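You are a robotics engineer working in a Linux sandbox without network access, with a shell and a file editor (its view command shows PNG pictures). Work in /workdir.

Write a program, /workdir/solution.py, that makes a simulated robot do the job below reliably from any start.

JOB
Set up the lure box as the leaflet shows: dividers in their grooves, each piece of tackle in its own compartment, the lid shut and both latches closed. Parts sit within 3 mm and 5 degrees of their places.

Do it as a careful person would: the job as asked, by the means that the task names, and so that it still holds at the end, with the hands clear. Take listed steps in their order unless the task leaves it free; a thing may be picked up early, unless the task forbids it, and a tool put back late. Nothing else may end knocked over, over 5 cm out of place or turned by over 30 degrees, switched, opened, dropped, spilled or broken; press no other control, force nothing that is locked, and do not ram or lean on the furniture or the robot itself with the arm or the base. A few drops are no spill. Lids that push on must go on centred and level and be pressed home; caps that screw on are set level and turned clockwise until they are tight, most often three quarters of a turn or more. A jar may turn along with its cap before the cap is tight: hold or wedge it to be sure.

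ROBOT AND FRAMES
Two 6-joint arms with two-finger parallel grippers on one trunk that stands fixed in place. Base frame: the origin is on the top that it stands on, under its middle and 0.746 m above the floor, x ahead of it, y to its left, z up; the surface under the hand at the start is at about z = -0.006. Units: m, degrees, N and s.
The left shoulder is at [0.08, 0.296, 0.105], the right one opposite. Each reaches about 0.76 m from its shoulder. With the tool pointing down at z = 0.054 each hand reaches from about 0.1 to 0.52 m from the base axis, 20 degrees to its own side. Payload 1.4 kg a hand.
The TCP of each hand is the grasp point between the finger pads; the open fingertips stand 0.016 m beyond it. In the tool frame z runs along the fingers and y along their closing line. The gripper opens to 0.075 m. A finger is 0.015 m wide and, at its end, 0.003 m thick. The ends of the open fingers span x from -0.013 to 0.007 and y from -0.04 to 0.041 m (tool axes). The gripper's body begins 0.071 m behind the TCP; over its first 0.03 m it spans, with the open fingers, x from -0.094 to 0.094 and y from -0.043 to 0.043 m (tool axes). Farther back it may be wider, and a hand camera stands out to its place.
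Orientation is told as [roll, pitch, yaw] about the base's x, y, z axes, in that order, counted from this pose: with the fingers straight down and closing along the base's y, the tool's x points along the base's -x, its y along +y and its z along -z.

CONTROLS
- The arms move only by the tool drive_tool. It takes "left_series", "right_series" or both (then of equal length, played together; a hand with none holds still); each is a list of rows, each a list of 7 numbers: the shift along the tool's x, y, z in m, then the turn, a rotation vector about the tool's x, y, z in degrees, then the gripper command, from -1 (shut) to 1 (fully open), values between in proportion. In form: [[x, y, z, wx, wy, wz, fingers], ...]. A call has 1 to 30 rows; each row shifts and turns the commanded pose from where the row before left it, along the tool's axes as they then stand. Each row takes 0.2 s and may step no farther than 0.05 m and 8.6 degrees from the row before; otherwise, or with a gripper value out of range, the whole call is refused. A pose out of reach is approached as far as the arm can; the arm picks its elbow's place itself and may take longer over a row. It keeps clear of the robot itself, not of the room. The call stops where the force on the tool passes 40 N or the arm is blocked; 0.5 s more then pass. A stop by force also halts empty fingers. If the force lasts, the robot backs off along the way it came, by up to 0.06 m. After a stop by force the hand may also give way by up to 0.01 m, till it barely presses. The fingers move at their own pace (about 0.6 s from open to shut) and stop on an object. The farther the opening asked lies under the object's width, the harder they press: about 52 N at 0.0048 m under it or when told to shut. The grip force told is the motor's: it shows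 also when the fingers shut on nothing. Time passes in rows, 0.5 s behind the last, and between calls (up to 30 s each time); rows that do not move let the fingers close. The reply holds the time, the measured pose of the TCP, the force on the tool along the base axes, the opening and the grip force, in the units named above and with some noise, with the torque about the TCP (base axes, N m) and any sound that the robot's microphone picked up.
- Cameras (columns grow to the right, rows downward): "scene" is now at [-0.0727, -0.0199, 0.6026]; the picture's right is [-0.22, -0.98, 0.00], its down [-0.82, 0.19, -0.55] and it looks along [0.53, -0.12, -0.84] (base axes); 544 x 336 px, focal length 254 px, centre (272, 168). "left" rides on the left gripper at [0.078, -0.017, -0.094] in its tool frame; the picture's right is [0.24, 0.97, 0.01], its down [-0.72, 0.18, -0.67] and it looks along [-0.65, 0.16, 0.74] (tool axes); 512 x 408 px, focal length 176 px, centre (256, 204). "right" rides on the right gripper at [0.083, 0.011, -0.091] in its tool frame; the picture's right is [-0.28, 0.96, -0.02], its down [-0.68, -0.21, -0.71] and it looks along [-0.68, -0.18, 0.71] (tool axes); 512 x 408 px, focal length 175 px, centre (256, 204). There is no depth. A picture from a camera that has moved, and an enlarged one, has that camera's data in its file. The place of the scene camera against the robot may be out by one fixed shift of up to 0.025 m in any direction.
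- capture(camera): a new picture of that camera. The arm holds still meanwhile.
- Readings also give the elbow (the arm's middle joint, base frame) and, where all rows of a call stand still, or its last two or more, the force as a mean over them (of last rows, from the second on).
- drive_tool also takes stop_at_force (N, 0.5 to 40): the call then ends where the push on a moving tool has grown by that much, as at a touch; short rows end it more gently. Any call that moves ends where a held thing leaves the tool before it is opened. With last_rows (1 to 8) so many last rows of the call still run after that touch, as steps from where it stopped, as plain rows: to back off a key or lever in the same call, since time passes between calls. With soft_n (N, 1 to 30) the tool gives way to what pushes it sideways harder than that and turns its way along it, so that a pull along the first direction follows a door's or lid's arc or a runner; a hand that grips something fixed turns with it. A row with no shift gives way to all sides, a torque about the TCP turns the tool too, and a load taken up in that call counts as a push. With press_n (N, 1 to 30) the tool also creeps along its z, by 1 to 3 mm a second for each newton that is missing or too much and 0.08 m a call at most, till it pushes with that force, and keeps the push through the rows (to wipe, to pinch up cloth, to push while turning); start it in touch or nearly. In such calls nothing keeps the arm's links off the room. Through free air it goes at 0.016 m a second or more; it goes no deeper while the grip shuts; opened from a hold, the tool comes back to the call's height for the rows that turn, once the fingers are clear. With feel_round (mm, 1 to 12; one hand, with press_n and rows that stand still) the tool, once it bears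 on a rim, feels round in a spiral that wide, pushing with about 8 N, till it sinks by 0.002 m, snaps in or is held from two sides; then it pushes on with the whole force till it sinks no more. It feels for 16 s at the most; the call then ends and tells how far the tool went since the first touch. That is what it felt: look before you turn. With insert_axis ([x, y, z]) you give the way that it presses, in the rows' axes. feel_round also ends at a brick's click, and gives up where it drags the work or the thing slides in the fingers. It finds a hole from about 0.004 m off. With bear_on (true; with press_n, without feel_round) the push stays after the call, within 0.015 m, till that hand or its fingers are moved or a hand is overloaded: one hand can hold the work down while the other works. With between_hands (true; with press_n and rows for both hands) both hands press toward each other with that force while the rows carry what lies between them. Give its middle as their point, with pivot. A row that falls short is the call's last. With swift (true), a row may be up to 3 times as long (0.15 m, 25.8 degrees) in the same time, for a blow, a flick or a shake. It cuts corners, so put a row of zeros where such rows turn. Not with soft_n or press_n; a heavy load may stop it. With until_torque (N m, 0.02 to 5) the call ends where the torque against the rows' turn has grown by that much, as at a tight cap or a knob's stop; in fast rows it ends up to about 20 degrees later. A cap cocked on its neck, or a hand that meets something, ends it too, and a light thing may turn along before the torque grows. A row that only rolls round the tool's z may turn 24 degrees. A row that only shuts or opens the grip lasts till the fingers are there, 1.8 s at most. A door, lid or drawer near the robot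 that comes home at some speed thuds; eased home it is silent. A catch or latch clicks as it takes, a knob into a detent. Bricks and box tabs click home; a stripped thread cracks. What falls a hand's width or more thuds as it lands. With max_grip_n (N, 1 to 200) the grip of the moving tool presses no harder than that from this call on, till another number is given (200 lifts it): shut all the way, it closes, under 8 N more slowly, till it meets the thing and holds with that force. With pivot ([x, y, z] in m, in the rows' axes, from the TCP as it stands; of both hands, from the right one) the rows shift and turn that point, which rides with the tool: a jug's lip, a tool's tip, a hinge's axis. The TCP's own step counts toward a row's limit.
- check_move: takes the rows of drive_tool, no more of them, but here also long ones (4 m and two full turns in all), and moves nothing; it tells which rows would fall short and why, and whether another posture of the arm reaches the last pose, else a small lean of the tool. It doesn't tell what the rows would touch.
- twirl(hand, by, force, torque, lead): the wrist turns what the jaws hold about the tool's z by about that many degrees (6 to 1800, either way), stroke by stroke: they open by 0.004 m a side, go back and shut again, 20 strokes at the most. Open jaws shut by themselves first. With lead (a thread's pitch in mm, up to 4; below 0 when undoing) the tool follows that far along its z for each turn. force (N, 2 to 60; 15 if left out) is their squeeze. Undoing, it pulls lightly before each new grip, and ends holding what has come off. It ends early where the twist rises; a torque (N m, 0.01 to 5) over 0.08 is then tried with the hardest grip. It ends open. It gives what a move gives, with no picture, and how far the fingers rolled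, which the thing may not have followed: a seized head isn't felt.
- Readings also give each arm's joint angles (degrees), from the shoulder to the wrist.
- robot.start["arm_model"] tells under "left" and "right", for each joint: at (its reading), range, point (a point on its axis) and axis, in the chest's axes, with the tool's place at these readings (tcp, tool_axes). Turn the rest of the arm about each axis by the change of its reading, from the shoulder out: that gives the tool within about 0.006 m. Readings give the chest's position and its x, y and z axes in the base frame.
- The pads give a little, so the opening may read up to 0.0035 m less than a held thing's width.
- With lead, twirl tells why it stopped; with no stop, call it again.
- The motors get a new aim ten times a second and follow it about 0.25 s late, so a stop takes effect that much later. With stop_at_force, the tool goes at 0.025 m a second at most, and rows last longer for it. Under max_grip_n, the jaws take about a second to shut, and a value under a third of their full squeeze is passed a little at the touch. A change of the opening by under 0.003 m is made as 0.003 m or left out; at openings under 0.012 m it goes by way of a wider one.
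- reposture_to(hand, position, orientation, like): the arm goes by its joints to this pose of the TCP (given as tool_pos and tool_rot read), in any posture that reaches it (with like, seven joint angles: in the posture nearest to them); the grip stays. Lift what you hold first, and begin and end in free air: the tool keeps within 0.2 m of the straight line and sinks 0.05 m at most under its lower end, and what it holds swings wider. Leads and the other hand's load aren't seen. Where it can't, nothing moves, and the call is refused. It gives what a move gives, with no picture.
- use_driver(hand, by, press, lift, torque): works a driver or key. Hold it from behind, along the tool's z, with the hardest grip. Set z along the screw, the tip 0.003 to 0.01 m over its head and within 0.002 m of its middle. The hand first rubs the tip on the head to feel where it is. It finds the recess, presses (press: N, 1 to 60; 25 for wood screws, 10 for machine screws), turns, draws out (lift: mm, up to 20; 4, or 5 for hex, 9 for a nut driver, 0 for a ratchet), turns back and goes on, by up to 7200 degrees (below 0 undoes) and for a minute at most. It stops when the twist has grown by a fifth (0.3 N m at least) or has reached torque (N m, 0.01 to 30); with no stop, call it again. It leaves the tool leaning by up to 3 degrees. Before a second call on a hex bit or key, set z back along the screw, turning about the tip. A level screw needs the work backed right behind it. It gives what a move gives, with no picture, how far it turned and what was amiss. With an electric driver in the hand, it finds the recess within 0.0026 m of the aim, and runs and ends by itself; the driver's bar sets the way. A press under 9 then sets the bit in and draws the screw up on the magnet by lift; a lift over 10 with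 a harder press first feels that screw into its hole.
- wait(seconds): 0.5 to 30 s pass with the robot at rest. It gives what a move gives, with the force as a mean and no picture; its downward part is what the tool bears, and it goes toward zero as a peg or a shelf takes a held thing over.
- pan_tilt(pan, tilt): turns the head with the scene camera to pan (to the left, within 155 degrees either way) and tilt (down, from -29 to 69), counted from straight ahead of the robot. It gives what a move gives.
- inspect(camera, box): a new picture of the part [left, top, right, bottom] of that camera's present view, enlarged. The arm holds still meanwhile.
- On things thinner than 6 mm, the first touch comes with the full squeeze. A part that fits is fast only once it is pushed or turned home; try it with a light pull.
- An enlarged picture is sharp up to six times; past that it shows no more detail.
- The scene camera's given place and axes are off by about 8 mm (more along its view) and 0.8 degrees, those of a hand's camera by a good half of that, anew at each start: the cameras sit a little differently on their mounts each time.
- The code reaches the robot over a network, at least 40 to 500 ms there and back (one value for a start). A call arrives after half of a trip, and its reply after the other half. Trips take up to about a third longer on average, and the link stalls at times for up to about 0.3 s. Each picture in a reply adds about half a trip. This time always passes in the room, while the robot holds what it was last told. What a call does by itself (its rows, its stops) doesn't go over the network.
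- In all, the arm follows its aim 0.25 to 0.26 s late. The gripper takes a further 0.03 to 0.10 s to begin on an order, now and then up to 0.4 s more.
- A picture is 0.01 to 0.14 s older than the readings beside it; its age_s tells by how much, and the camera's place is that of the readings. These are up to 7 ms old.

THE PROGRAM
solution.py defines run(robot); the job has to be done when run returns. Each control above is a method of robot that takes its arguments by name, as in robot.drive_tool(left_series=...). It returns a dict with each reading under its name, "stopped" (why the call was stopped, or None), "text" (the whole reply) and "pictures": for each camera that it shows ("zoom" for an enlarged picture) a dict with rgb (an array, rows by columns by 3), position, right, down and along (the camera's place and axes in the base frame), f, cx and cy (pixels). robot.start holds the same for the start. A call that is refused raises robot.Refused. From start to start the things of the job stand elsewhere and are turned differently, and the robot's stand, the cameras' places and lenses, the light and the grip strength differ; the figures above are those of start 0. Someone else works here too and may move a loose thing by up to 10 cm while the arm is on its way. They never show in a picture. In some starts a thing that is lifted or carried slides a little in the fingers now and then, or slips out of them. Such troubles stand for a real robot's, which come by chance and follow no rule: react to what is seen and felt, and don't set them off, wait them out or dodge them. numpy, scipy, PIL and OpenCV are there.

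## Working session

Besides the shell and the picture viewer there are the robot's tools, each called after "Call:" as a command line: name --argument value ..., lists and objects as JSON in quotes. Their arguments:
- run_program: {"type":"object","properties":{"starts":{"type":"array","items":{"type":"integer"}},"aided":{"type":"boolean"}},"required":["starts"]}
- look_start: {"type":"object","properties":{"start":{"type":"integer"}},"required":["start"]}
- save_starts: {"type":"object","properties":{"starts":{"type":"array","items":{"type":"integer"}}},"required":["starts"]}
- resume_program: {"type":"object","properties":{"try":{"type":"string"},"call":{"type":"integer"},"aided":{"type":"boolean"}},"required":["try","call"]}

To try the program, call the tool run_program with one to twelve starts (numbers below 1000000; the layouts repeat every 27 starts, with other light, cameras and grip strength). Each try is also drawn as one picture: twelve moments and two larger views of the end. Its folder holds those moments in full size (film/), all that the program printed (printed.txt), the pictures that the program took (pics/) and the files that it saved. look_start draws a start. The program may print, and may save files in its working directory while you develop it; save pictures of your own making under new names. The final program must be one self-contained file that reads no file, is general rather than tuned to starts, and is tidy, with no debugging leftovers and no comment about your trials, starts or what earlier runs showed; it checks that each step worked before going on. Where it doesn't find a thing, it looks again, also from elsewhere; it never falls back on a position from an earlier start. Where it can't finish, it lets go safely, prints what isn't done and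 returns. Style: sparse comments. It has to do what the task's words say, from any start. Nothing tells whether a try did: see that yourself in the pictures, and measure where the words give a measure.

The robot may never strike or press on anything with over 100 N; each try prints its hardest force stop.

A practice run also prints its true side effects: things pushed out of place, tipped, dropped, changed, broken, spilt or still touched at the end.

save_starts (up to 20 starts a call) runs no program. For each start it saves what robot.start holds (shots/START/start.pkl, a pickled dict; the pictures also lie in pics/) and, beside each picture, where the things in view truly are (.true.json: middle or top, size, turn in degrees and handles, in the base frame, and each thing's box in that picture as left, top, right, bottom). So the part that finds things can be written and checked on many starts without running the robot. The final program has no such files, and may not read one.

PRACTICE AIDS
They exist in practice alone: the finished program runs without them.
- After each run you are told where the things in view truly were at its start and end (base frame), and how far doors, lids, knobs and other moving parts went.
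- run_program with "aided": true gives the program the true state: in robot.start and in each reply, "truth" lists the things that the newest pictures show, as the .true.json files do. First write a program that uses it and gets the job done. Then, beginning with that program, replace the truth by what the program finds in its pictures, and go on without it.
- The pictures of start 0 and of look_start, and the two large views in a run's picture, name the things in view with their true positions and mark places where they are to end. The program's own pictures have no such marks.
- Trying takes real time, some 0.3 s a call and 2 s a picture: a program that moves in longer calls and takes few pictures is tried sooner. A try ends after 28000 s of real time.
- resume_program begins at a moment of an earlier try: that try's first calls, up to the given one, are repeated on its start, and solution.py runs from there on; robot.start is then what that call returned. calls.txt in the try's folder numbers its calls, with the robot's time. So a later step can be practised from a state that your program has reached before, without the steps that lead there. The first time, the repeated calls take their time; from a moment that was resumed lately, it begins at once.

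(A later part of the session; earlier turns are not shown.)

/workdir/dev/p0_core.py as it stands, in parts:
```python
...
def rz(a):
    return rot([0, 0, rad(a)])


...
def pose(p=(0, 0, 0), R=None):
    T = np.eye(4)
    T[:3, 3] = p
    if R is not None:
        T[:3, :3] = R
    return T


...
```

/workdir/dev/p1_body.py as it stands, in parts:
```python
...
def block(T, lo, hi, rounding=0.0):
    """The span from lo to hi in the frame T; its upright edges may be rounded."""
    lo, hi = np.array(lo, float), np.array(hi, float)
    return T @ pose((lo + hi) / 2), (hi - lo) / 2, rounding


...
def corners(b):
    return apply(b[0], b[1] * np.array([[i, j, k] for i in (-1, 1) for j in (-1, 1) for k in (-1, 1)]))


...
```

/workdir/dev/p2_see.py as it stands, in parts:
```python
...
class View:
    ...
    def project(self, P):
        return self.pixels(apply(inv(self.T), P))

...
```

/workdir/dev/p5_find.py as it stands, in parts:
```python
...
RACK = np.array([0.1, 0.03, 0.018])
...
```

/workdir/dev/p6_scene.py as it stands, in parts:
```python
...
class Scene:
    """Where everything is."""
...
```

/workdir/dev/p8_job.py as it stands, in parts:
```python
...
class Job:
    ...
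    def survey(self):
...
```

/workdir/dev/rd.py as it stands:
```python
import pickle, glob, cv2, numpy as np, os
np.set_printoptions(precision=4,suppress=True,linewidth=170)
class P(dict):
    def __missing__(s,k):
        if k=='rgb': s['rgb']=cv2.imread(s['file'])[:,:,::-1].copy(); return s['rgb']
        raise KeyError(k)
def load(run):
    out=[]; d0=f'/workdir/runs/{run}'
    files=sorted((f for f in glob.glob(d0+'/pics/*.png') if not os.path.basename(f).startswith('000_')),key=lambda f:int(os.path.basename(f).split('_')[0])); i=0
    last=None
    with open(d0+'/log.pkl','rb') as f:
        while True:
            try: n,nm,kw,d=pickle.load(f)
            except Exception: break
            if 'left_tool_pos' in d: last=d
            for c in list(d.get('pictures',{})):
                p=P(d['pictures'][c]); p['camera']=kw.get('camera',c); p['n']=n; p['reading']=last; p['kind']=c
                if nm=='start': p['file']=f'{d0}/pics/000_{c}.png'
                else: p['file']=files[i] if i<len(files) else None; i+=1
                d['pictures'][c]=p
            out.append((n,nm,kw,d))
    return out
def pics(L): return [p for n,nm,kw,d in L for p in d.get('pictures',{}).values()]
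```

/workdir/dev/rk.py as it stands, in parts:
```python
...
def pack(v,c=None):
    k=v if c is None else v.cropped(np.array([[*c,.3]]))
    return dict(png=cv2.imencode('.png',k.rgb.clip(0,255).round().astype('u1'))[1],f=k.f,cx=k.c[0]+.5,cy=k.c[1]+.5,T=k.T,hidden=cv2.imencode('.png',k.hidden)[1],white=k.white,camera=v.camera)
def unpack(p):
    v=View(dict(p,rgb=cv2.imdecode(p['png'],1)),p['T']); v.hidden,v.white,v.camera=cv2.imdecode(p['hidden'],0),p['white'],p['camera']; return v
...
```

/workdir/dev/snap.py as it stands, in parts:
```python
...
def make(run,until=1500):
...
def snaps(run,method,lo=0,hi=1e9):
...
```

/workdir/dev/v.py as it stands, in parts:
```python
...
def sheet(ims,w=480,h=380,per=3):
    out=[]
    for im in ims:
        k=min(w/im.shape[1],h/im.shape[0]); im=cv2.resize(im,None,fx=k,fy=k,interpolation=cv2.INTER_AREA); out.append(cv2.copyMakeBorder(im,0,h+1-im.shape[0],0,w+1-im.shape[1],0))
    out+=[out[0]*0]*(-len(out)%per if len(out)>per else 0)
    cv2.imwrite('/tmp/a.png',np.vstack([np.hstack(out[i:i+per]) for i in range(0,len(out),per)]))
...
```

```bash
cd /workdir && cat dev/p5_find.py dev/p2_see.py dev/v.py
```

```text
# ---------------------------------------------------------------- colours

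HUES = {'red': (2, 16), 'orange': (24, 19), 'yellow': (50, 12), 'blue': (217, 19), 'purple': (269, 23), 'pink': (332, 22)}
SHADES = {'cool': [-1, 0, 1], 'warm': [1, -0.5, -0.5], 'dark': [-0.33, -0.33, -0.33]}


def ramp(x, a, b):
    return np.clip((x - a) / (b - a), 0, 1)


def table_colour(view):
    """The colour of the table top: that of the lighter, plain and pale parts of the picture."""
    rgb, grey = view.rgb[::3, ::3], cv2.blur(view.grey, (3, 3))[::3, ::3]
    uv = np.dstack(np.meshgrid(np.arange(0, view.size[0], 3), np.arange(0, view.size[1], 3)))
    plain = ndimage.maximum_filter(grey, 3) < 1.12 * ndimage.minimum_filter(grey, 3) + 3
    good = plain & (view.hidden[::3, ::3] == 0) & (rgb.min(2) > 0.6 * rgb.max(2)) & (view.rays(uv)[..., 2] < -0.4)
    good = good if good.sum() > 30 else np.ones_like(good)
    return np.median(rgb[good & (grey >= 0.65 * np.percentile(grey[good], 90))], axis=0) + 1


def layer(view, name):
    """How much each pixel has the named colour or look, mostly from 0 to 1. The table counts as white."""
    if name not in view.layers:
        view.layers[name] = np.float32(new_layer(view, name))
    return view.layers[name]


def new_layer(view, name):
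    if name == 'hsv':
        return cv2.cvtColor(np.float32((cv2.GaussianBlur(view.rgb, (0, 0), 0.7) + 3) / view.white), cv2.COLOR_RGB2HSV)
    if name in SHADES:
        return np.log(cv2.GaussianBlur(view.rgb, (0, 0), 0.7) + 10) @ SHADES[name]
    hue, saturation, light = cv2.split(layer(view, 'hsv'))

    def near(middle, width):
        return ramp(np.abs(wrap(hue - middle)), 1.4 * width, 0.7 * width)

    if name in HUES:
        if view.veil is not None:
            saturation = saturation * (1 + view.paint(np.zeros_like(view.hidden), corners(view.veil)) / 400)
        return near(*HUES[name]) * ramp(saturation, *((0.15, 0.4) if 180 < HUES[name][0] < 300 else (0.28, 0.55))) * ramp(light, 0.12, 0.3)
    if name == 'green':
        return near(155, 35) * ramp(saturation, 0.07, 0.14) * ramp(saturation, 0.55, 0.4) * ramp(light, 0.95, 0.7)
    if name == 'dusky':
        return near(150, 45) * ramp(saturation, 0.015, 0.04) * ramp(saturation, 0.55, 0.4) * ramp(light, 0.85, 0.7)
    if name == 'olive':
        return near(80, 28) * ramp(saturation, 0.2, 0.35)
    if name == 'wood':
        return near(30, 18) * ramp(saturation, 0.1, 0.2) * ramp(saturation, 0.65, 0.52)
    if name == 'pale':
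        return ramp(saturation, 0.25, 0.16) * ramp(light, 0.35, 0.5)
    if name == 'light':
        return np.log(np.clip(light, 0.2, 2))
    if name == 'busy':
        rough = cv2.morphologyEx(cv2.GaussianBlur(layer(view, 'light'), (0, 0), view.f / 600), cv2.MORPH_GRADIENT,
                                 np.ones((int(view.f / 120) * 2 + 1,) * 2))
        return ramp(rough, 0.12, 0.25)
    if name == 'plain':
        return layer(view, 'pale') * (1 - layer(view, 'busy'))
    if name == 'slats':
        return layer(view, 'busy') * np.maximum(layer(view, 'pale'), layer(view, 'wood'))
    if name == 'ridge':
        ridge = layer(view, 'light') - cv2.GaussianBlur(layer(view, 'light'), (0, 0), view.f / 250)
        return np.tanh(8 * ridge) - layer(view, 'wood')
    raise KeyError(name)


# ---------------------------------------------------------------- searching with marks

def lattice(xs, ys, zs):
    return np.stack(np.meshgrid(xs, ys, zs, indexing='ij'), -1).reshape(-1, 3).astype(float)


def ring(radius, z, n=12):
    a = np.arange(n) * 2 * np.pi / n
    return np.c_[radius * np.cos(a), radius * np.sin(a), np.full(n, z)]


def gather(views, name, P, unseen=0.0):
    """A layer's mean value at points of the scene over the views that show them."""
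    total, count = np.zeros(P.shape[:-1]), np.zeros(P.shape[:-1])
    for view in views:
        uv = np.clip(view.project(P), -9, 9999)
        seen = view.shows(uv)
        total += sample(layer(view, name), uv) * seen
        count += seen
    return np.where(count > 0, total / np.maximum(count, 1), unseen)


def seeds(views, name, z, allowed, most=500):
    """Points at the height z where the views have this look."""
    P = np.vstack([view.on_level(np.argwhere((layer(view, name) > 0.5) & (view.hidden == 0))[:, ::-1], z) for view in views])
    P = P[allowed(P)]
    for cell in (0.003, 0.006, 0.012, 0.024, 0.048):
        P = P[np.unique(np.round(P[:, :2] / cell) @ [1, 1e4], return_index=True)[1]]
        if len(P) <= most:
            break
    return P


def spot(views, score, starts, z, turns, size, anchor=(0, 0), spread=0.01):
    """The pose on the table z that scores best, and its score.

    score(read) rates many poses at once; read(layer, points, unseen) gives the layer at points of the thing.
    The search begins with the thing's anchor at each of the starts, in so many turns.
    """
    rng = np.random.default_rng(0)

    def placed(X, points):
        c, s = np.cos(X[:, 2:]), np.sin(X[:, 2:])
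        x, y = points[:, 0] - anchor[0], points[:, 1] - anchor[1]
        return np.dstack([X[:, :1] + c * x - s * y, X[:, 1:2] + s * x + c * y, 0 * c + z + points[:, 2]])

    def rate(X):
        return score(lambda name, points, unseen=0.0: gather(views, name, placed(X, points), unseen))

    if not len(starts):
        return None, -1.0
    X = np.repeat(np.asarray(starts, float), turns, axis=0)
    X[:, 2] = (np.arange(len(X)) + np.repeat(rng.random(len(starts)), turns)) * 2 * np.pi / turns * (turns > 1)
    step = np.array([spread, spread, min(np.pi / turns, 2 * spread / size) * (turns > 1)])
    for keep in (60, 40, 25, 15, 10, 6, 4, 3, 1):
        values = np.concatenate([rate(part) for part in np.array_split(X, len(X) // 1000 + 1)])
        best = X[np.argsort(-values)[:keep]]
        X = np.vstack([best, best[np.arange(360) % len(best)] + rng.normal(size=(360, 3)) * step])
        step *= 0.68
    return pose(placed(best, np.zeros((1, 3)))[0, 0], rz(deg(best[0, 2]))), values.max()


def box_score(look):
    """A dark green oblong with two orange latches at its front."""
    def score(read):
        inside = lattice(np.linspace(-0.128, 0.128, 7), np.linspace(-0.078, 0.078, 5), [0.003, 0.043])
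        outside = np.vstack([lattice([-0.16, 0.16], [-0.06, 0, 0.06], [0.02]), lattice([-0.12, -0.04, 0.04, 0.12], [-0.11, 0.11], [0.02])])
        latches = lattice([-0.085, -0.065, 0.065, 0.085], [-0.098, -0.11], [0.028])
        return read(look, inside, 0.35).mean(1) - 0.6 * read(look, outside, 0.1).mean(1) + 0.4 * read('orange', latches, 0.3).mean(1)
    return score


def wall_score(read):
    along = np.linspace(-0.8, 0.8, 40)
    return (read('olive', lattice(along, [0.012, 0.05], [0])) * read('pale', lattice(along, [-0.012, -0.05], [0]))).mean(1)


LEAFLET = pose(R=rx(-31.3))
LEAFLET_SIZE = (0.218, 0.302)
LEAFLET_PANELS = np.array([[-106, 51, 50, 29, 100], [103, 49, 52, 33, 100], [-160, 207, 22, 14, 100], [48, 210, 50, 24, 55],
                           [-56, 141, 43, 25, 45], [49, 141, 43, 25, 40], [-160, 118, 22, 13, 50], [-57, 207, 22, 13, 50],
                           [152, 208, 22, 13, 50], [-65, 287, 142, 9, 50]]) / 1000


def leaflet_score(read):
    """The likeness to a white card with the leaflet's dark panels."""
    P = lattice(np.linspace(-0.228, 0.228, 24), [0], np.linspace(0.007, 0.311, 17))
    x, z, wide, high, dark = LEAFLET_PANELS.T
    shade = ((abs(P[:, :1] - x) < wide) & (abs(P[:, 2:] - z) < high)) @ dark + 0.04 * (abs(P[:, ::2]) > LEAFLET_SIZE).any(1)
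    light = read('light', apply(LEAFLET, P), np.nan)
    seen = np.isfinite(light)
    count = seen.sum(1, keepdims=True) + 1e-6
    light = (np.nan_to_num(light) - np.nansum(light, 1, keepdims=True) / count) * seen
    return -unit(light) @ unit(shade - shade.mean())


RACK = np.array([0.1, 0.03, 0.018])
SLOTS = (np.arange(6) - 2.5) * 0.034
DIVIDER = np.array([0.0015, 0.0395, 0.039])
SLOT_FLOOR = 0.006


def rack_score(read):
    """A patch of pale slats and wood on the plain table."""
    inside = lattice(np.linspace(-0.09, 0.09, 10), [-0.03, -0.01, 0.01, 0.03], [0.015, 0.04])
    outside = np.vstack([lattice([-0.15, 0.15], [-0.03, 0, 0.03], [0.02]), lattice(SLOTS, [-0.075, 0.075], [0.02])])
    return (read('slats', inside, 0.3).mean(1) + 0.6 * read('plain', outside, 0.6).mean(1) +
            np.minimum(read('wood', inside).mean(1), 0.15) - 0.6)


def slots_score(read):
    """The light top edges of six dividers."""
    top = SLOT_FLOOR + DIVIDER[2]
    edges = read('ridge', lattice(SLOTS, np.linspace(-0.034, 0.034, 7), [top - 0.001]))
    beyond = read('ridge', lattice(SLOTS, [-0.046, 0.046], [top - 0.001]))
    ends, past = (read('wood', lattice([-x, x], [-0.02, 0, 0.02], [RACK[2]]), 0.3) for x in (0.094, 0.125))
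    return edges.mean(1) - 0.3 * beyond.mean(1) + 0.5 * (ends - past).mean(1) + rack_score(read)


def round_score(colour, radius, z):
    def score(read):
        inside = np.vstack([ring(0.8 * radius, z), ring(0.4 * radius, z, 5)])
        around_it = ring(1.5 * radius + 0.004, z, 16)
        return (read(colour, inside, 0.3).mean(1) - 3 * read(colour, around_it).mean(1) -
                0.4 * (1 - read('pale', ring(radius + 0.028, 0.01), 0.8).mean(1)))
    return score


def bait_score(colour):
    def score(read):
        flanks = np.vstack([lattice([-0.02, -0.007, 0.007, 0.02], [-0.02, 0.02], [0.009]), lattice([-0.041, 0.041], [0], [0.009])])
        bare = 0.4 * (1 - read('pale', flanks * [1.4, 1.7, 1], 0.8).mean(1))
        if colour != 'white':
            body = np.vstack([lattice(np.linspace(-0.028, 0.028, 9), [0], [0.01]), lattice([-0.012, 0, 0.012], [-0.006, 0.006], [0.01])])
            return read(colour, body, 0.3).mean(1) - 1.5 * read(colour, flanks).mean(1) - bare
        head = read('red', lattice([-0.026, -0.021], [-0.004, 0, 0.004], [0.01]), 0.2).mean(1)
        along = np.linspace(-0.011, 0.021, 5)
        body, sides = lattice(along, [-0.002, 0.002], [0.012]), lattice(along, [-0.013, 0.013], [0.006])
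        relief = np.clip(read('light', body) - read('light', sides), -0.3, 0.3).mean(1)
        return head * (0.3 + 0.4 * read('pale', body, 0.5).mean(1) + 1.5 * relief) - 3 * read('red', np.vstack([flanks, sides, body[4:]])).mean(1) - bare
    return score

# ---------------------------------------------------------------- pictures

def camera_pose(pic):
    U, _, V = np.linalg.svd(np.array([pic['right'], pic['down'], pic['along']]).T)
    return pose(pic['position'], U @ V)


def sample(image, uv):
    uv = np.asarray(uv, np.float32)
    flat = uv.reshape(-1, 2)
    n = len(flat)
    grid = np.resize(flat, (n // 1024 + 1, 1024, 2)) if n > 1024 else np.resize(flat, (1, n + 1, 2))
    out = cv2.remap(image, grid, None, cv2.INTER_LINEAR, borderMode=cv2.BORDER_REPLICATE)
    return out.reshape(-1, *image.shape[2:])[:n].reshape(uv.shape[:-1] + image.shape[2:])


class View:
    """A picture, the best guess of its camera's pose, and a mask of what hides the scene.

    The veil is a clear solid that makes the colours behind it paler.
    """

    def __init__(self, pic, T):
        self.rgb = np.asarray(pic['rgb'], np.float32)
        self.grey = cv2.cvtColor(self.rgb, cv2.COLOR_RGB2GRAY)
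        self.logs = np.log(cv2.GaussianBlur(self.rgb, (0, 0), 0.6) + 40)
        self.f, self.c, self.T = pic['f'], np.array([pic['cx'], pic['cy']]) - 0.5, T
        self.size = np.array(self.grey.shape[::-1])
        self.hidden, self.layers, self.white, self.veil = np.zeros(self.grey.shape, np.uint8), {}, None, None

    def pixels(self, C):
        return self.c + self.f * C[..., :2] / np.maximum(C[..., 2:], 1e-3)

    def project(self, P):
        return self.pixels(apply(inv(self.T), P))

    def rays(self, uv):
        xy = (np.asarray(uv, float) - self.c) / self.f
        return unit(np.concatenate([xy, np.ones_like(xy[..., :1])], -1)) @ self.T[:3, :3].T

    def on_level(self, uv, z):
        d = self.rays(uv)
        return self.T[:3, 3] + d * (z - self.T[2, 3]) / np.minimum(d[..., 2:], -1e-3)

    def inside(self, uv, margin=0):
        return ((uv >= margin) & (uv <= self.size - 1 - margin)).all(-1)

    def shows(self, uv, margin=0):
        return self.inside(uv, margin) & (sample(self.hidden, uv) == 0)

    def paint(self, mask, points, grow=0.0):
        """Fills the outline of a convex solid given by points or balls."""
        points = np.asarray(points, float)
        C = apply(inv(self.T), points[:, :3])
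        radius = grow + (points[:, 3] if points.shape[1] > 3 else np.zeros(len(C)))
        if radius.any():
            C = (C[:, None] + radius[:, None, None] * STAR).reshape(-1, 3)
        front = C[:, 2] > 0.01
        if not front.any():
            return mask
        if not front.all():
            a, b = C[front][::max(1, front.sum() // 24), None], C[~front][None, ::max(1, (~front).sum() // 24)]
            cut = a + (b - a) * (a[..., 2:] - 0.01) / (a[..., 2:] - b[..., 2:])
            C = np.vstack([C[front], cut.reshape(-1, 3)])
        hull = cv2.convexHull(np.clip(self.pixels(C), -2e6, 2e6).astype(np.float32))
        return cv2.fillConvexPoly(mask, np.round(hull).astype(np.int32), 255)

    def hide(self, points, grow=0.0):
        self.paint(self.hidden, points, grow)

    def cropped(self, balls):
        """The part of the view around these balls."""
        left, top, w, h = cv2.boundingRect(self.paint(np.zeros_like(self.hidden), balls))
        part, view = np.s_[top:top + h + 8, left:left + w + 8], copy.copy(self)
        view.rgb, view.grey, view.logs, view.hidden = (image[part].copy() for image in (self.rgb, self.grey, self.logs, self.hidden))
        view.c, view.size, view.layers = self.c - [left, top], np.array(view.grey.shape[::-1]), {}
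        return view

    def without(self, solids):
        view = copy.copy(self)
        view.hidden = self.hidden.copy()
        for solid in solids:
            view.hide(corners(solid))
        return view


STAR = unit([[i, j, k] for i in (-1, 0, 1) for j in (-1, 0, 1) for k in (-1, 0, 1) if i or j or k])


def behind(P, eye, blocks):
    """Which points have one of the blocks between them and the eye."""
    hit = np.zeros(len(P), bool)
    for T, half, _ in blocks:
        I = inv(T)
        e = apply(I, eye)
        d = apply(I, P) - e + 1e-12
        a, b = (-half - e) / d, (half - e) / d
        near, far = np.minimum(a, b).max(1), np.maximum(a, b).min(1)
        hit |= (near < far) & (near < 1) & (far > 0)
    return hit

"""v.py run call... : the pictures of these calls"""
import sys
from rd import *
import os
if os.path.exists('/tmp/a.png'): os.remove('/tmp/a.png')
def sheet(ims,w=480,h=380,per=3):
    out=[]
    for im in ims:
        k=min(w/im.shape[1],h/im.shape[0]); im=cv2.resize(im,None,fx=k,fy=k,interpolation=cv2.INTER_AREA); out.append(cv2.copyMakeBorder(im,0,h+1-im.shape[0],0,w+1-im.shape[1],0))
    out+=[out[0]*0]*(-len(out)%per if len(out)>per else 0)
    cv2.imwrite('/tmp/a.png',np.vstack([np.hstack(out[i:i+per]) for i in range(0,len(out),per)]))
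if __name__=='__main__':
    ims=[]
    for a in sys.argv[1:]:
        if '_' in a: P={p['n']:p for p in pics(load(a))}; continue
        a=str(min(P,key=lambda n:abs(n-int(a)-.1))); im=cv2.imread(P[int(a)]['file']); im=(255*(im/255)**.75).astype('u1'); cv2.putText(im,a,(5,20),0,.6,(255,0,255),2); ims.append(im)
    sheet(ims)
```

```bash
cd /workdir && python3 dev/v.py 049_start445 26 39 42 53 59 91 && cat dev/rk.py dev/k34.py
```

```text
"""rk.py run... : stores the inputs of the rack fits in rack/RUN.pkl"""
from snap import *
import re,glob
class Got(Exception): pass
def pack(v,c=None):
    k=v if c is None else v.cropped(np.array([[*c,.3]]))
    return dict(png=cv2.imencode('.png',k.rgb.clip(0,255).round().astype('u1'))[1],f=k.f,cx=k.c[0]+.5,cy=k.c[1]+.5,T=k.T,hidden=cv2.imencode('.png',k.hidden)[1],white=k.white,camera=v.camera)
def unpack(p):
    v=View(dict(p,rgb=cv2.imdecode(p['png'],1)),p['T']); v.hidden,v.white,v.camera=cv2.imdecode(p['hidden'],0),p['white'],p['camera']; return v
def one(run):
    res=[]; logged=[]
    for l in open(f'/workdir/runs/{run}/out.txt'):
        m=re.match(r'(\d+) \d+ rack \[([^]]*)\] (\S+) (\S+)',l)
        if m: logged.append((int(m[1]),pose(np.array(m[2].split(),float),rz(float(m[3]))),float(m[4])))
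    def keep(kind,sc,views,true):
        res.append(dict(run=run,call=job.rig.robot.i,kind=kind,views=[pack(v) for v in views],rack=sc.rack,slots=[(d.slot,d.measured) for d in sc.racked],B=sc.B,furniture=sc.furniture,tackle=[t.T for t in sc.tackle],true=true))
    def sr(sc,views,guess=None):
        t=[T for n,T,q in logged if n==job.rig.robot.i and q>.3]
        if t: keep('hand',sc,views,t[0])
        raise Got
    lib.Scene.sight_rack,lib.Scene.refresh=sr,lambda *a,**k:None
    for i,job,(th,*a) in snaps(run,'sight'):
        if th.slot is not None:
            try: job.sight(th,*a)
            except (Got,Trouble,Replay.End,KeyError,TypeError,AssertionError,AttributeError) as e: pass
    if res:
        true,first=res[0]['true'],res[0]['call']; calls=[n for n,T,q in logged if n<first]
        def fr(sc,views,*a):
            keep('find',sc,views,true)
            if job.rig.robot.i>=max(calls): raise Got
        lib.Scene.find_rack=fr; lib.Scene.find_tackle=lambda *a:False
        for i,job,a in list(snaps(run,'survey'))[:1]:
            try: job.survey()
            except (Got,Trouble,Replay.End,KeyError,TypeError,AssertionError,AttributeError) as e: pass
    pickle.dump(res,open(f'rack/{run}.pkl','wb')); return run[2:3]+run[9:],len(res),sum(r['kind']=='find' for r in res)
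def samples(pattern='*'):
    for f in sorted(glob.glob(f'/workdir/dev/rack/{pattern}.pkl')): yield from pickle.load(open(f,'rb'))
def setup(s):
    sc=Scene(None); sc.supposed_box=s['B']; sc.furniture=s['furniture']; sc.rack=s['rack']
    for t,T in zip(sc.tackle,s['tackle']): t.T=T
    for d,sl in itertools.zip_longest(sc.dividers,s['slots']): d.slot,d.measured=sl or (None,False)
    return sc,[unpack(p) for p in s['views']]
if __name__=='__main__':
    from multiprocessing import Pool
    os.makedirs('rack',exist_ok=True)
    with Pool(2,maxtasksperchild=1) as P: print(P.map(one,sys.argv[1:],1))
from rk import *
OLD=types.ModuleType('old'); exec(''.join(open(f).read() for f in sorted(glob.glob('/workdir/keep046/p*.py'))+['dbg.py']),OLD.__dict__)
out=[]; lib.LOG[:]=[out.append]
def err(T,true):
    if T is None: return None
    e=local(true,T); return (int(e[0]),int(e[1]),int(wrap(e[5],180)))
def one(s):
    true=pose([.1445,-.599,s['true'][2,3]],rz(-95)) if '427' in s['run'] else s['true']; r=[]
    if s['kind']=='find':
        for old in(0,1):
            sc,views=setup(s); out.clear()
            if old: sc.__class__=OLD.Scene
            ok=sc.find_rack(views,sc.B[:3,3],.65); r.append(err(sc.rack,true) if ok else None)
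            if not old: msg=[o.split(']')[1] for o in out]
    else:
        rng=np.random.default_rng(s['call']); msg=[]
        for k in(0,rng.choice([-7,-5,-4,-2,-1,1,2,4,5,7])):
            sc,views=setup(s); out.clear()
            if k: sc.rack=true@pose([k*.017+rng.normal()*.002,rng.normal()*.004,0],rz(rng.normal()))
            ok=sc.sight_rack(views); r.append(err(sc.rack,true) if ok else None); msg+=[int(k),out[0].split(']')[1]]
    return s['run'][2:3]+s['run'][9:],s['call'],s['kind'],r,msg
from multiprocessing import Pool
kind=sys.argv[1]; n=0
with Pool(2) as P:
    for r in P.imap(one,(s for k,s in enumerate(samples()) if s['kind']==kind and (kind=='find' or k%4==0 or '427' in s['run']) and not('427' in s['run'] and s['call']>180))):
        n+=1
        if any(e is None or max(map(abs,e))>(14 if kind=='find' else 3) for e in r[3]) : print(*r,flush=True)
print(n)
```

View /tmp/a.png

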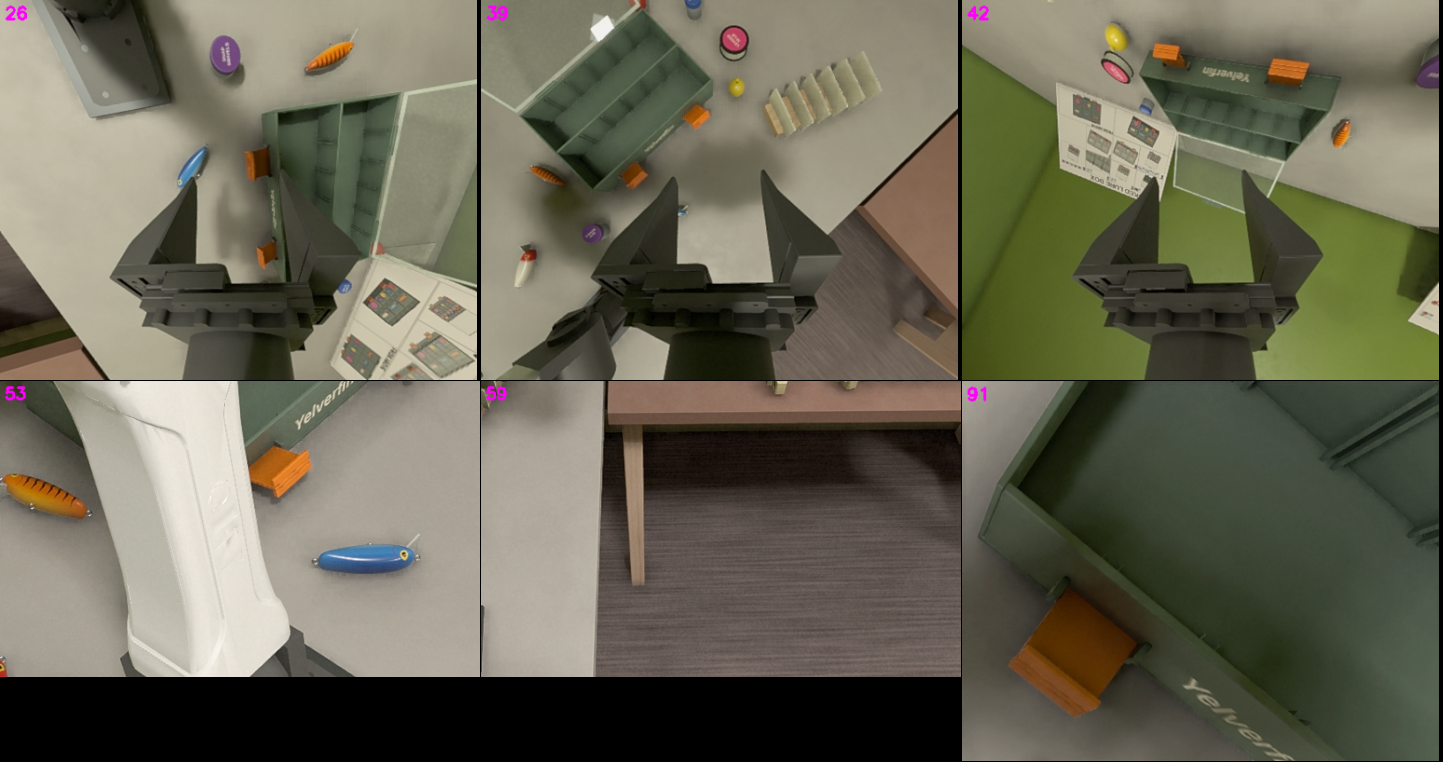

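```bash
cd /workdir && sed -n 1,330p dev/p8_job.py
```

```text
# ---------------------------------------------------------------- the job

class Job:
    def __init__(self, robot):
        self.rig = Rig(robot)
        self.scene, self.known, self.arms = Scene(self.rig), self.rig.known, self.rig.arms
        self.overview, self.homes, self.fitted, self.begun = None, {}, {}, set()
        self.held, self.hold, self.origin, self.offset = None, None, None, pose()

    # moving about

    def go(self, arm, goal):
        """Moves through free air to a tool pose or to joint angles."""
        if arm.adrift:
            self.travel(arm, arm.parked)
            arm.anchor()
        self.travel(arm, goal if np.ndim(goal) == 1 else arm.solve(goal, -1))

    def travel(self, arm, q):
        load = moved(inv(grasp(self.held, pose(), self.hold)), self.held.balls) if self.held and self.hold.arm is arm else None
        for _ in range(6):
            space = self.scene.space(arm, max(arm.width, arm.opening), load, dip=-0.017)
            if space.gaps(arm.q)[0] < 0:
                arm.glide(shifted(arm.T, 0.03 * unit(UP - arm.T[:3, 2])))
            way = None if q is None else space.route(arm.q, q, 0.028) or space.route(arm.q, q, 0.012, arm.trail)
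            if way is None:
                break
            stopped = arm.follow(way[1:], 0.04 if load is None else 0.03, rest=3)
            log('go', arm.side, q.round(), len(way), stopped)
            if not stopped:
                arm.trail = (arm.trail + way)[-60:]
                return
            if stopped != BARRED:
                raise Trouble('the %s arm was stopped: %s' % (arm.side, stopped))
        if way is None and q is not None and q is not arm.parked:
            arm.shunned.append(q)
        raise Trouble('there is no free way for the %s arm' % arm.side)

    def raise_arms(self):
        for arm in self.arms.values():
            T, turn = arm.T, rz(arm.q[0])
            lifts = [arm.solve(pose(T[:3, 3] + 0.05 * UP, turn @ ry(-a) @ turn.T @ T[:3, :3])) for a in (0, 10, 20, 30)]
            arm.follow([q for q in lifts if q is not None][:1] + [np.r_[arm.q[0], RAISED], arm.parked])
        return True

    def park(self, but=None):
        for arm in self.arms.values():
            if arm is not but and np.abs(arm.q - arm.parked).max() > 5:
                self.go(arm, arm.parked)

    def use(self, arm):
        self.park(but=arm)
        if not arm.calibrated:
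            self.calibrate(arm)

    # looking about

    def face(self, point, turn=0.0, tilt=58.0):
        return self.rig.turn_head(deg(np.arctan2(point[1], point[0] + 0.16)) + turn, tilt)

    def box_outline(self, scale=1.1):
        return corners(block(self.scene.B, -scale * BOX * [1, 1, 0], scale * BOX))

    def find_box(self):
        """Looks for the box with the head; once it is known, near where it was. Returns the view of it."""
        scene, views, first = self.scene, [], self.overview is None
        before = scene.B
        self.park()
        for turn in (0, -40, 40, -80, 80) if first else (0, -25, 25):
            views.append(self.rig.turn_head(turn - 15, 52) if first else self.face(before[:3, 3], turn))
            rough = scene.find_box(views, [0.25, 0, 0], 0.9) if first else scene.find_box(views, before[:3, 3], 0.2)
            if rough is None:
                continue
            view = self.face(rough[:3, 3])
            again = scene.find_box([view], rough[:3, 3], 0.35 if first else 0.2)
            T = rough if again is None else again
            self.known.reset_box(T if first or T[:3, 0] @ before[:3, 0] > 0 else T @ pose(R=rz(180)))
            near = self.rig.close_up(view, self.box_outline(1.2))
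            if not first:
                self.sight_lid(near)
            if self.known.learn_box(near, scene.bands, 0.02, 0.3) > 0.3:
                view.T = self.known.camera(view)
                return view
            self.known.reset_box(before)
        raise Trouble('the lure box is not to be seen')

    def survey(self):
        scene, views = self.scene, [self.find_box()]
        self.overview = self.rig.close_up(views[0], ring(0.5, 0) + scene.B[:3, 3], 9)
        views += [self.face(scene.B[:3, 3], 45, 55), self.face(scene.B[:3, 3], 0, 35)]
        if not scene.find_furniture(views):
            scene.find_furniture(views + [self.face(scene.B[:3, 3], -35, 40)])
        self.face(scene.B[:3, 3])
        self.calibrate(self.arms['right'])
        self.overview.T = self.known.camera(self.overview)
        self.locate(scene.tackle + ['rack'], [self.overview])
        return True

    def viewpoints(self, arm, points, count, share=0.85):
        """Joint settings from which the hand's camera sees these points."""
        rng, space, mount = np.random.default_rng(0), self.scene.space(arm, OPEN), self.known.hand_camera(arm.side)
        view, middle, found = View(self.rig.lenses[arm.side], arm.T @ mount), points.mean(0), []
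        for part in arm.parts()[:6]:
            view.hide(part)
        screens = [lid_block(self.scene.B, self.scene.lid)] * (self.scene.lid > 0) + FRAME
        for far in np.maximum(np.linspace(0.14, 0.5, 15000), 0.27):
            eye = middle + rng.uniform([-far, -far, far / 2], [far, far, far / 2 + 0.16])
            R = rot(rng.normal(size=3) * [0.45, 0.45, 0]) @ rz(rng.uniform(0, 360)) @ DOWN
            view.T = pose(eye, R @ mount[:3, :3])
            if R[2, 2] < -0.55 and view.shows(view.project(points), 5).mean() >= share:
                q = arm.solve(view.T @ inv(mount), 5)
                if q is not None and not behind(middle[None], eye, screens)[0] and space.clearance(q) > 0.035:
                    found.append(q)
            if len(found) >= (count if far < 0.28 else count / 3):
                break
        return found

    def calibrate(self, arm):
        """Looks at the box from many sides, which tells the errors of the arm's joints and of its camera."""
        options, before, bands = self.viewpoints(arm, self.box_outline(), 60), copy.deepcopy(self.known), self.scene.bands
        views, fits = [], []
        for _ in range(min(14, len(options))):
            spread = [min([norm((q - view.q) * [1, 1.5, 1.5, 1, 1, 0.4]) for view in views] or [-norm(q - arm.q)]) for q in options]
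            try:
                self.go(arm, options.pop(int(np.argmax(spread))))
            except Trouble:
                continue
            views.append(self.rig.close_up(self.rig.wide(arm.side), self.box_outline(1.12 if any(fits) else 1.35)))
            fits.append(self.known.learn_next(views[-1], bands, np.count_nonzero(fits)))
            if np.count_nonzero(fits) == 8:
                break
        log('cal', np.array(fits))
        # A first view that fits the wrong edges spoils the others, so other orders are tried too.
        for first in (2, 4, 6) * any(fit < 0.47 for fit in fits):
            other, again = copy.deepcopy(before), []
            for view in views[first:] + views[:first]:
                again.append(other.learn_next(view, bands, np.count_nonzero(again)))
            log('cal', np.array(again))
            if sum(again) > sum(fits):
                self.known.x, self.known.cov, fits = other.x, other.cov, again
        if np.count_nonzero(fits) < 4:
            if arm.side == 'left':
                self.rig.able.remove(arm)
            raise Trouble('the %s hand gets no good view of the box' % arm.side)
        arm.calibrated = True

    def look_over(self):
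        """A fine view of the table with the arms out of the way; the last such view while something is held."""
        if not self.held:
            self.park()
            self.overview = self.rig.close_up(self.face(self.scene.B[:3, 3]), ring(0.5, 0) + self.scene.B[:3, 3], 4)
            self.scene.refresh(self.overview)
        return self.overview

    def look_into_box(self):
        scene, arm = self.scene, self.arms['right']
        self.use(arm)
        points = apply(scene.B, lattice(np.linspace(-0.13, 0.13, 6), [-0.07, 0, 0.07], [0.025]))
        self.go(arm, min(self.viewpoints(arm, points, 40, 1.0) or [arm.q],
                         key=lambda q: norm((arm.tool(q) @ self.known.mount[arm.side])[:3, 3] - scene.B[:3, 3] - 0.27 * UP)))
        wide = self.rig.wide(arm.side)
        if not self.sight_box(wide):
            self.find_box()
            raise Trouble('the box is not where it was')
        return wide

    def look_around(self, centre):
        """Views of the table from the head, then from a hand for what the head has not seen, beginning near centre."""
        yield self.rig.close_up(self.face(centre), ring(0.17, 0) + centre, 2)
        self.park()
        P = lattice(np.arange(-0.05, 0.8, 0.04), np.arange(-0.8, 0.45, 0.04), [self.scene.z + 0.015])
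        box = [block(self.scene.B, BOX * [-1, -1, 0], BOX), lid_block(self.scene.B, self.scene.lid)]
        P = P[self.scene.open_to(P, 0.015, box) & (norm(P - ARM_BASE['right'], axis=1) < 0.8)]

        def unseen(view, radius):
            return P[behind(P, view.T[:3, 3], box) | ~view.shows(view.project(P[:, None] + ring(radius, 0, 6))).all(1)]

        for turn in (-45, 40, 0):
            view = self.rig.close_up(self.face(self.scene.B[:3, 3], turn, 60), P, 4)
            yield view
            P = unseen(view, 0.03) if turn else P
        for _ in range(8):
            crowd = (norm(P[:, None] - P, axis=2) < 0.1).sum(1)
            target = P[np.argmax(np.minimum(crowd, 12) * np.exp(-norm(P - centre, axis=1) / 0.25))] if len(P) else centre
            for arm in self.rig.able:
                options = self.viewpoints(arm, ring(0.1, 0) + target, 12)
                if options:
                    self.use(arm)
                    self.go(arm, min(options, key=lambda q: norm((arm.tool(q) @ self.known.mount[arm.side])[:2, 3] - target[:2])))
                    view = self.rig.close_up(self.rig.wide(arm.side), ring(0.25, 0) + target, 4)
                    yield view
                    P = unseen(view, 0.02)
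                    break
            P = P[norm(P - target, axis=1) > 0.05]

    def locate(self, things, views=()):
        """Finds pieces of tackle, or the 'rack', anywhere on the table; first those that might pass for others."""
        scene, missing = self.scene, sorted(things, key=lambda t: getattr(t, 'mark', None) not in ('pink', 'orange'))
        last = scene.rack if missing == ['rack'] else missing[0].T
        for view in itertools.chain(views, self.look_around((scene.B if last is None else last)[:3, 3])):
            missing = [t for t in missing if not (scene.find_rack([view], scene.B[:3, 3], 0.65) if t == 'rack' else
                                                  scene.find_tackle(t, [view], scene.B[:3, 3], 0.8))]
            if not missing:
                break
        self.face(scene.B[:3, 3])
        return not missing

    def sight_box(self, view, hidden=()):
        """Follows the box, which slides easily."""
        seen, known, bands = view.without(hidden), self.known, self.scene.bands
        known.loosen_box(0.001, 0.4)
        bumped = copy.deepcopy(known)
        bumped.loosen_box(0.006, 2.5)
        before = self.scene.B  #D
        far = bumped.learn_box(seen, bands, 0.015)
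        near = known.learn_box(seen, bands, 0.004, max(0.4, far - 0.04))
        if far > 0.4 and near <= max(0.4, far - 0.04):
            known.x, known.cov = bumped.x, bumped.cov
        log('box', view.camera, near, far, local(before, self.scene.B))
        view.T = seen.T
        return max(near, far) > 0.4

    def sight_lid(self, view):
        """Tells a shut lid from an open one by the edges that fit better."""
        opened, shut = (self.known.learn_box(view, bands, 0.015, np.inf) for bands in (box_bands, shut_box_bands))
        log('lid', opened, shut)
        self.scene.lid = 0.0 if shut > opened else LID_OPEN

    # taking and placing

    def take(self, thing, hold):
        """Closes the fingers on the thing, unless a closer look shows it in its place. Returns whether they did."""
        arm = hold.arm
        self.use(arm)
        arm.opening = opening = min(OPEN, thing.width + (thing.slack if thing.seat is None else 0.007))
        self.go(arm, shifted(grasp(thing, self.scene.where(thing), hold), hold.out))
        thing.failed += (hold,)
        G, share = self.aim_at(thing, hold), 0.85
        if thing.done:
            return False
        if thing.T is not None:
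            arm.glide(shifted(G, 0.6 * hold.out), rest=3)
            G, share = self.aim_at(thing, hold), 0.5
        stopped, thing.looks = arm.glide(shifted(G, share * hold.out), G, step=0.008), 0
        miss = np.inf if stopped or apart(arm.T, G) > 0.009 else arm.settle(G, 0.001, 3)
        if miss < 0.005:
            arm.set_fingers(0, thing.squeeze)
        log('gripped', stopped, miss, arm.width * 1000, self.rig.reply[arm.side + '_wrist_force'])
        if not arm.has(thing):
            arm.set_fingers(opening)
            arm.glide(shifted(G, hold.out))
            arm.adrift |= miss > 0.005
            raise Trouble('the fingers did not get hold of the %s' % thing.name)
        self.offset, thing.failed = offset_in(arm.T, G), ()
        return True

    def aim_at(self, thing, hold):
        """Returns the tool's pose for the hold after a look at the thing, provided that the hold still suits it."""
        before, boxed = self.scene.where(thing), thing.seat is not None
        self.sight(thing, hold.arm)
        T = self.scene.where(thing)
        again = rated(thing, T, hold, grip_space(self.scene, thing, hold.arm, boxed), boxed)
        log('take', thing.name, hold.merit, hold.arm.side, hold[2:6], again and again.merit, 'moved', local(before, T), check(self, thing, T))
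        if apart(before, T) > 0.015:
            thing.failed = thing.failed[:-1]
        if not thing.done and (again is None or again.merit < min(hold.merit - 2, 6) or apart(before, T) > 0.015):
            raise Trouble('the %s is not where it was' % thing.name)
        return grasp(thing, T, hold)

    def sight(self, thing, arm):
        """Measures a thing below the hand."""
        scene, T, wide = self.scene, self.scene.where(thing), self.rig.wide(arm.side)
        if thing.slot is not None:
            scene.refresh(wide)
            if not scene.sight_rack([wide]):
                self.locate(['rack'], [wide])
                raise Trouble('the dividers are not where they were')
            return
        if isinstance(thing, Handle):
            if not self.sight_box(wide):
                self.find_box()
            return
        if thing.seat is not None:
            self.sight_box(wide)
            if self.sight_seat(thing, wide) <= thing.fair:
                thing.seat = None
                raise Trouble('the %s is not where it was' % thing.name)
            return
        scene.refresh(wide, but=thing)
        near = self.rig.close_up(wide, moved(T, thing.balls + [0, 0, 0, 0.02]))
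        seen, quality = scene.fit_lying(thing, [near], T)
        log('sight', quality)
        if quality < thing.good and (scene.find_tackle(thing, [near], T[:3, 3], 0.04, quality) or
                                     scene.find_tackle(thing, [wide], T[:3, 3], 0.15, quality + 0.1)):
            return
        if quality > thing.fair:
            thing.T = scene.fit_depth(thing, near, seen, quality)
        else:
            self.locate([thing])
            raise Trouble('the %s is not where it was' % thing.name)

    def lift(self, thing, hold):
        G = grasp(thing, self.scene.where(thing), hold)
        self.held, self.hold, self.origin = thing, hold, self.scene.where(thing)
        thing.T = thing.seat = thing.slot = None
        hold.arm.glide(shifted(G, hold.out))
        self.keep(thing, hold.arm)

    def keep(self, thing, arm):
        """Makes sure that the thing is still in the hand."""
        if arm.width < 0.0006:
            log('LOST', thing.name, arm.width, self.rig.reply['text'][-300:])
            self.held = None
            raise Trouble('the %s slipped from the fingers' % thing.name)

    def put_aside(self, thing, hold):
        """Sets the held thing down on the table, to be taken anew."""
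        scene, boxed = self.scene, self.scene.in_box(self.origin)
        _, legs, stop = stopover(scene, thing, *self.ends(thing), scene.free_spots(self.overview)) if boxed else (0, [[hold]], self.origin)
        if legs:
            self.set_down(thing, legs[0][-1], stop)

    def recover(self, thing):
        """Looks for a thing that has got lost, in the box and then on the table. Returns whether it was found."""
        wide, scene, thing.seat = self.look_into_box(), self.scene, thing.place
        if thing in scene.tackle:
            thing.seat = inv(scene.B) @ scene.find_in_box(thing, self.rig.close_up(wide, self.box_outline(1), 4))
        if self.sight_seat(thing, wide) > thing.good:
```

```bash
cd /workdir && sed -n 1,72p runs/049_start445/calls.txt | grep -v drive_tool | cut -c1-110 | head -64; grep -n "def close_up" -A32 dev/p4_rig.py; cat dev/snap.py
```

```text
3 11.1 s pan_tilt
4 11.3 s capture
5 13.2 s pan_tilt
6 13.4 s capture
7 13.9 s inspect
8 14.3 s inspect
9 14.9 s inspect
10 15.3 s inspect
11 15.7 s inspect
12 16.0 s inspect
13 16.4 s inspect
14 16.7 s inspect
15 17.0 s inspect
16 17.4 s inspect
17 19.3 s pan_tilt
18 19.6 s capture
19 21.4 s pan_tilt
20 21.7 s capture
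21 25.0 s pan_tilt
22 25.2 s capture
23 29.0 s pan_tilt
24 29.3 s capture
26 33.7 s capture
27 34.0 s inspect
29 41.3 s capture
30 41.6 s inspect
33 50.7 s capture
34 51.1 s inspect
36 54.4 s capture
37 54.7 s inspect
39 59.4 s capture
40 59.8 s inspect
42 67.2 s capture
43 67.5 s inspect
45 70.4 s capture
46 70.7 s inspect
48 74.4 s capture
49 74.7 s inspect
50 82.5 s pan_tilt
51 82.7 s capture
52 83.0 s inspect
53 83.4 s inspect
55 96.3 s pan_tilt
56 96.7 s capture
57 97.0 s inspect
58 97.4 s inspect
59 97.8 s inspect
60 98.1 s inspect
61 105.9 s pan_tilt
62 106.2 s capture
63 106.5 s inspect
64 106.9 s inspect
65 107.2 s inspect
66 107.6 s inspect
67 114.7 s pan_tilt
68 114.9 s capture
69 115.2 s inspect
70 115.6 s inspect
71 116.0 s inspect
72 116.5 s inspect
420:    def close_up(self, whole, points, tiles=1):
421-        """An enlarged picture of these points in the latest wide view, put together from up to so many tiles."""
422-        left, top, w, h = cv2.boundingRect(whole.paint(np.zeros_like(whole.hidden), points))
423-        span, middle = np.array([w, h]), np.array([left + w / 2, top + h / 2])
424-        grids = [np.array([i, j]) for i in (1, 2, 3) for j in (1, 2, 3) if i * j <= tiles]
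425-        grid = min(grids, key=lambda g: max(1 / 6, ((span / g + 2) / whole.size).max()) * g.prod() ** 0.15)
426-        share = max(((span / grid + 2) / whole.size).max(), 1 / 6)
427-        if min(w, h) < 2 or share > 0.85:
428-            return whole
429-        size = np.round(whole.size * share).astype(int)
430-        total = np.minimum((size - 2) * grid + 2, whole.size)
431-        corner = np.clip(np.round(middle - total / 2), 0, whole.size - total).astype(int)
432-        mosaic = None
433-        for i, j in np.ndindex(*grid):
434-            at = corner + (total - size) * [i, j] // np.maximum(grid - 1, 1)
435-            tile = self.call('inspect', camera=whole.camera, box=np.r_[at, at + size].tolist())['pictures']['zoom']
436-            gain = (whole.rgb[at[1]:at[1] + size[1], at[0]:at[0] + size[0]].mean((0, 1)) + 1) / (np.mean(tile['rgb'], (0, 1)) + 1)
437-            if mosaic is None:
438-                shape = tuple((total * tile['f'] / whole.f).astype(int))
439-                mosaic = dict(tile, rgb=np.zeros(shape[::-1] + (3,), np.float32))
440-            A = np.float32([[1, 0, mosaic['cx'] - tile['cx']], [0, 1, mosaic['cy'] - tile['cy']]])
441-            here = cv2.warpAffine(np.ones(tile['rgb'].shape[:2], np.float32), A, shape) > 0.01
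442-            mosaic['rgb'][here] = cv2.warpAffine(np.float32(tile['rgb'] * gain), A, shape, borderMode=cv2.BORDER_REPLICATE)[here]
443-        view = self.view(whole.camera, mosaic, whole.white)
444-        view.T = whole.T @ inv(whole.told) @ view.told
445-        return view
"""snap.py run... : replays runs with their own code, pickles the Job at the entry of chosen methods.
snaps(run, method) then yields (call, job, args) made of the PRESENT code, wired to the logged replies."""
import sys,io,types,pickle,importlib.util,contextlib
import lib
from lib import *
METHODS='sight sight_held stow locate check_seats shut_lid close_latch recover keep survey fit_divider sight_box find_box put_back'.split()
class Pk(pickle.Pickler):
    def persistent_id(s,o):
        if isinstance(o,(types.FunctionType,Replay,types.GeneratorType,itertools.chain)) or type(o).__name__ in('View','Shape'): return 'x'
        if isinstance(o,np.ndarray) and o.size>1e5: return 'x'
class OldHold:
    def __new__(c,*a): return Hold(*(a if len(a)==7 else a[:4]+(0,)+a[4:]))
class Un(pickle.Unpickler):
    def persistent_load(s,i): return None
    def find_class(s,m,n):
        if n=='Hold': return OldHold
        return getattr(lib,n) if m=='sol' else super().find_class(m,n)
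class Truthful(Replay):
    last_text=''
    @property
    def seen_truth(s):
        now=[]; k=s.i
        while k>0 and not(now and s.L[k][1]=='drive_tool'): now+=(s.L[k][3].get('truth') or [])*bool(s.L[k][3].get('pictures')); k-=1
        return dict(now=now,**{'box':t for t in now if t['name']=='lure box'})
def make(run,until=1500):
    spec=importlib.util.spec_from_file_location('sol',f'/workdir/runs/{run}/solution.py'); S=importlib.util.module_from_spec(spec); sys.modules['sol']=S; spec.loader.exec_module(S)
    R=Replay(run); R.L=R.L[:until]; R.__dict__.update(seen_truth=None,last_text=''); out=[]
    for m in METHODS:
        def new(self,*a,m=m,old=getattr(S.Job,m,None)):
            f=io.BytesIO(); Pk(f).dump((self,a)); out.append((m,R.i,f.getvalue()))
            for e in R.L[1:max(1,R.i-30)]:
                for p in e[3].get('pictures',{}).values(): p.pop('rgb',0)
            return old(self,*a)
        setattr(S.Job,m,new)
    try:
        with contextlib.redirect_stdout(io.StringIO()): S.run(R)
    except Replay.End: pass
    pickle.dump(out,open(f'/workdir/runs/{run}/snaps.pkl','wb')); print(run,R.i,len(R.L),len(out))
def snaps(run,method,lo=0,hi=1e9):
    if not os.path.exists(f'/workdir/runs/{run}/snaps.pkl'): make(run)
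    R=Truthful(run); fresh={t.name:t for t in tackle_list()}
    for m,i,b in pickle.load(open(f'/workdir/runs/{run}/snaps.pkl','rb')):
        if m==method and lo<=i<=hi:
            job,a=Un(io.BytesIO(b)).load(); R.i=i; job.rig.robot=R; job.rig.lenses=dict(R.start['pictures'])
            for t in job.scene.tackle: t.__dict__.update(fresh[t.name].__dict__)
            job.__dict__.setdefault('begun',set())
            yield i,job,a
def watch(ims,keep=lambda:True):
    """draws every outline fit into ims"""
    old=lib.match
    def match(views,parts,T,sigma,screens=(),pivot=(0,0,0)):
        T1,q=old(views,parts,T,sigma,screens,pivot)
        for v in views if keep() else []:
            im=show(v)
            for s,at in parts: draw_shape(im,v,s,T@at,screens,(255,0,0)); draw_shape(im,v,s,T1@at,screens,(0,255,0))
            cv2.putText(im,'q%.2f'%q,(5,20),0,.6,(255,0,255),2); ims.append(im)
        return T1,q
    lib.match=match
if __name__=='__main__':
    from multiprocessing import Pool
    with Pool(2,maxtasksperchild=1) as P: P.map(make,sys.argv[1:],1)
```

```bash
cd /workdir/dev && cat > k36.py <<'E'
from snap import *
from rk import pack,unpack
from v import sheet
run='049_start445'
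if not os.path.exists(f'/workdir/runs/{run}/snaps.pkl'): make(run,12)
res=[]
class Got(Exception): pass
def fr(sc,views,*a):
    res.append(dict(run=run,call=job.rig.robot.i,kind='find',views=[pack(v) for v in views],rack=None,slots=[(d.slot,d.measured) for d in sc.racked],B=sc.B,furniture=sc.furniture,tackle=[t.T for t in sc.tackle],true=pose([.034,-.826,sc.z],rz(-113))))
    if job.rig.robot.i>=92: raise Got
lib.Scene.find_rack=fr
for i,job,a in list(snaps(run,'survey'))[:1]:
    try: job.survey()
    except Got: pass
pickle.dump(res,open(f'rack/{run}.pkl','wb'))
ims=[]
for s in res:
    v=unpack(s['views'][0]); im=v.rgb[...,::-1].astype('u1').copy(); im[v.hidden>0]//=2
    for p in v.project(corners(block(s['true'],RACK*[-1,-1,0],RACK))): cv2.circle(im,tuple(int(x) for x in np.clip(p,-9,9999)),4,(255,0,255),-1)
    cv2.putText(im,str(s['call']),(5,50),0,1.6,(255,0,255),3); ims.append(im)
sheet(ims,480,320)
E
time python3 k36.py
```

```text
049_start445 12 12 2
real	0m13.914s
user	0m13.994s
sys	0m0.519s
```

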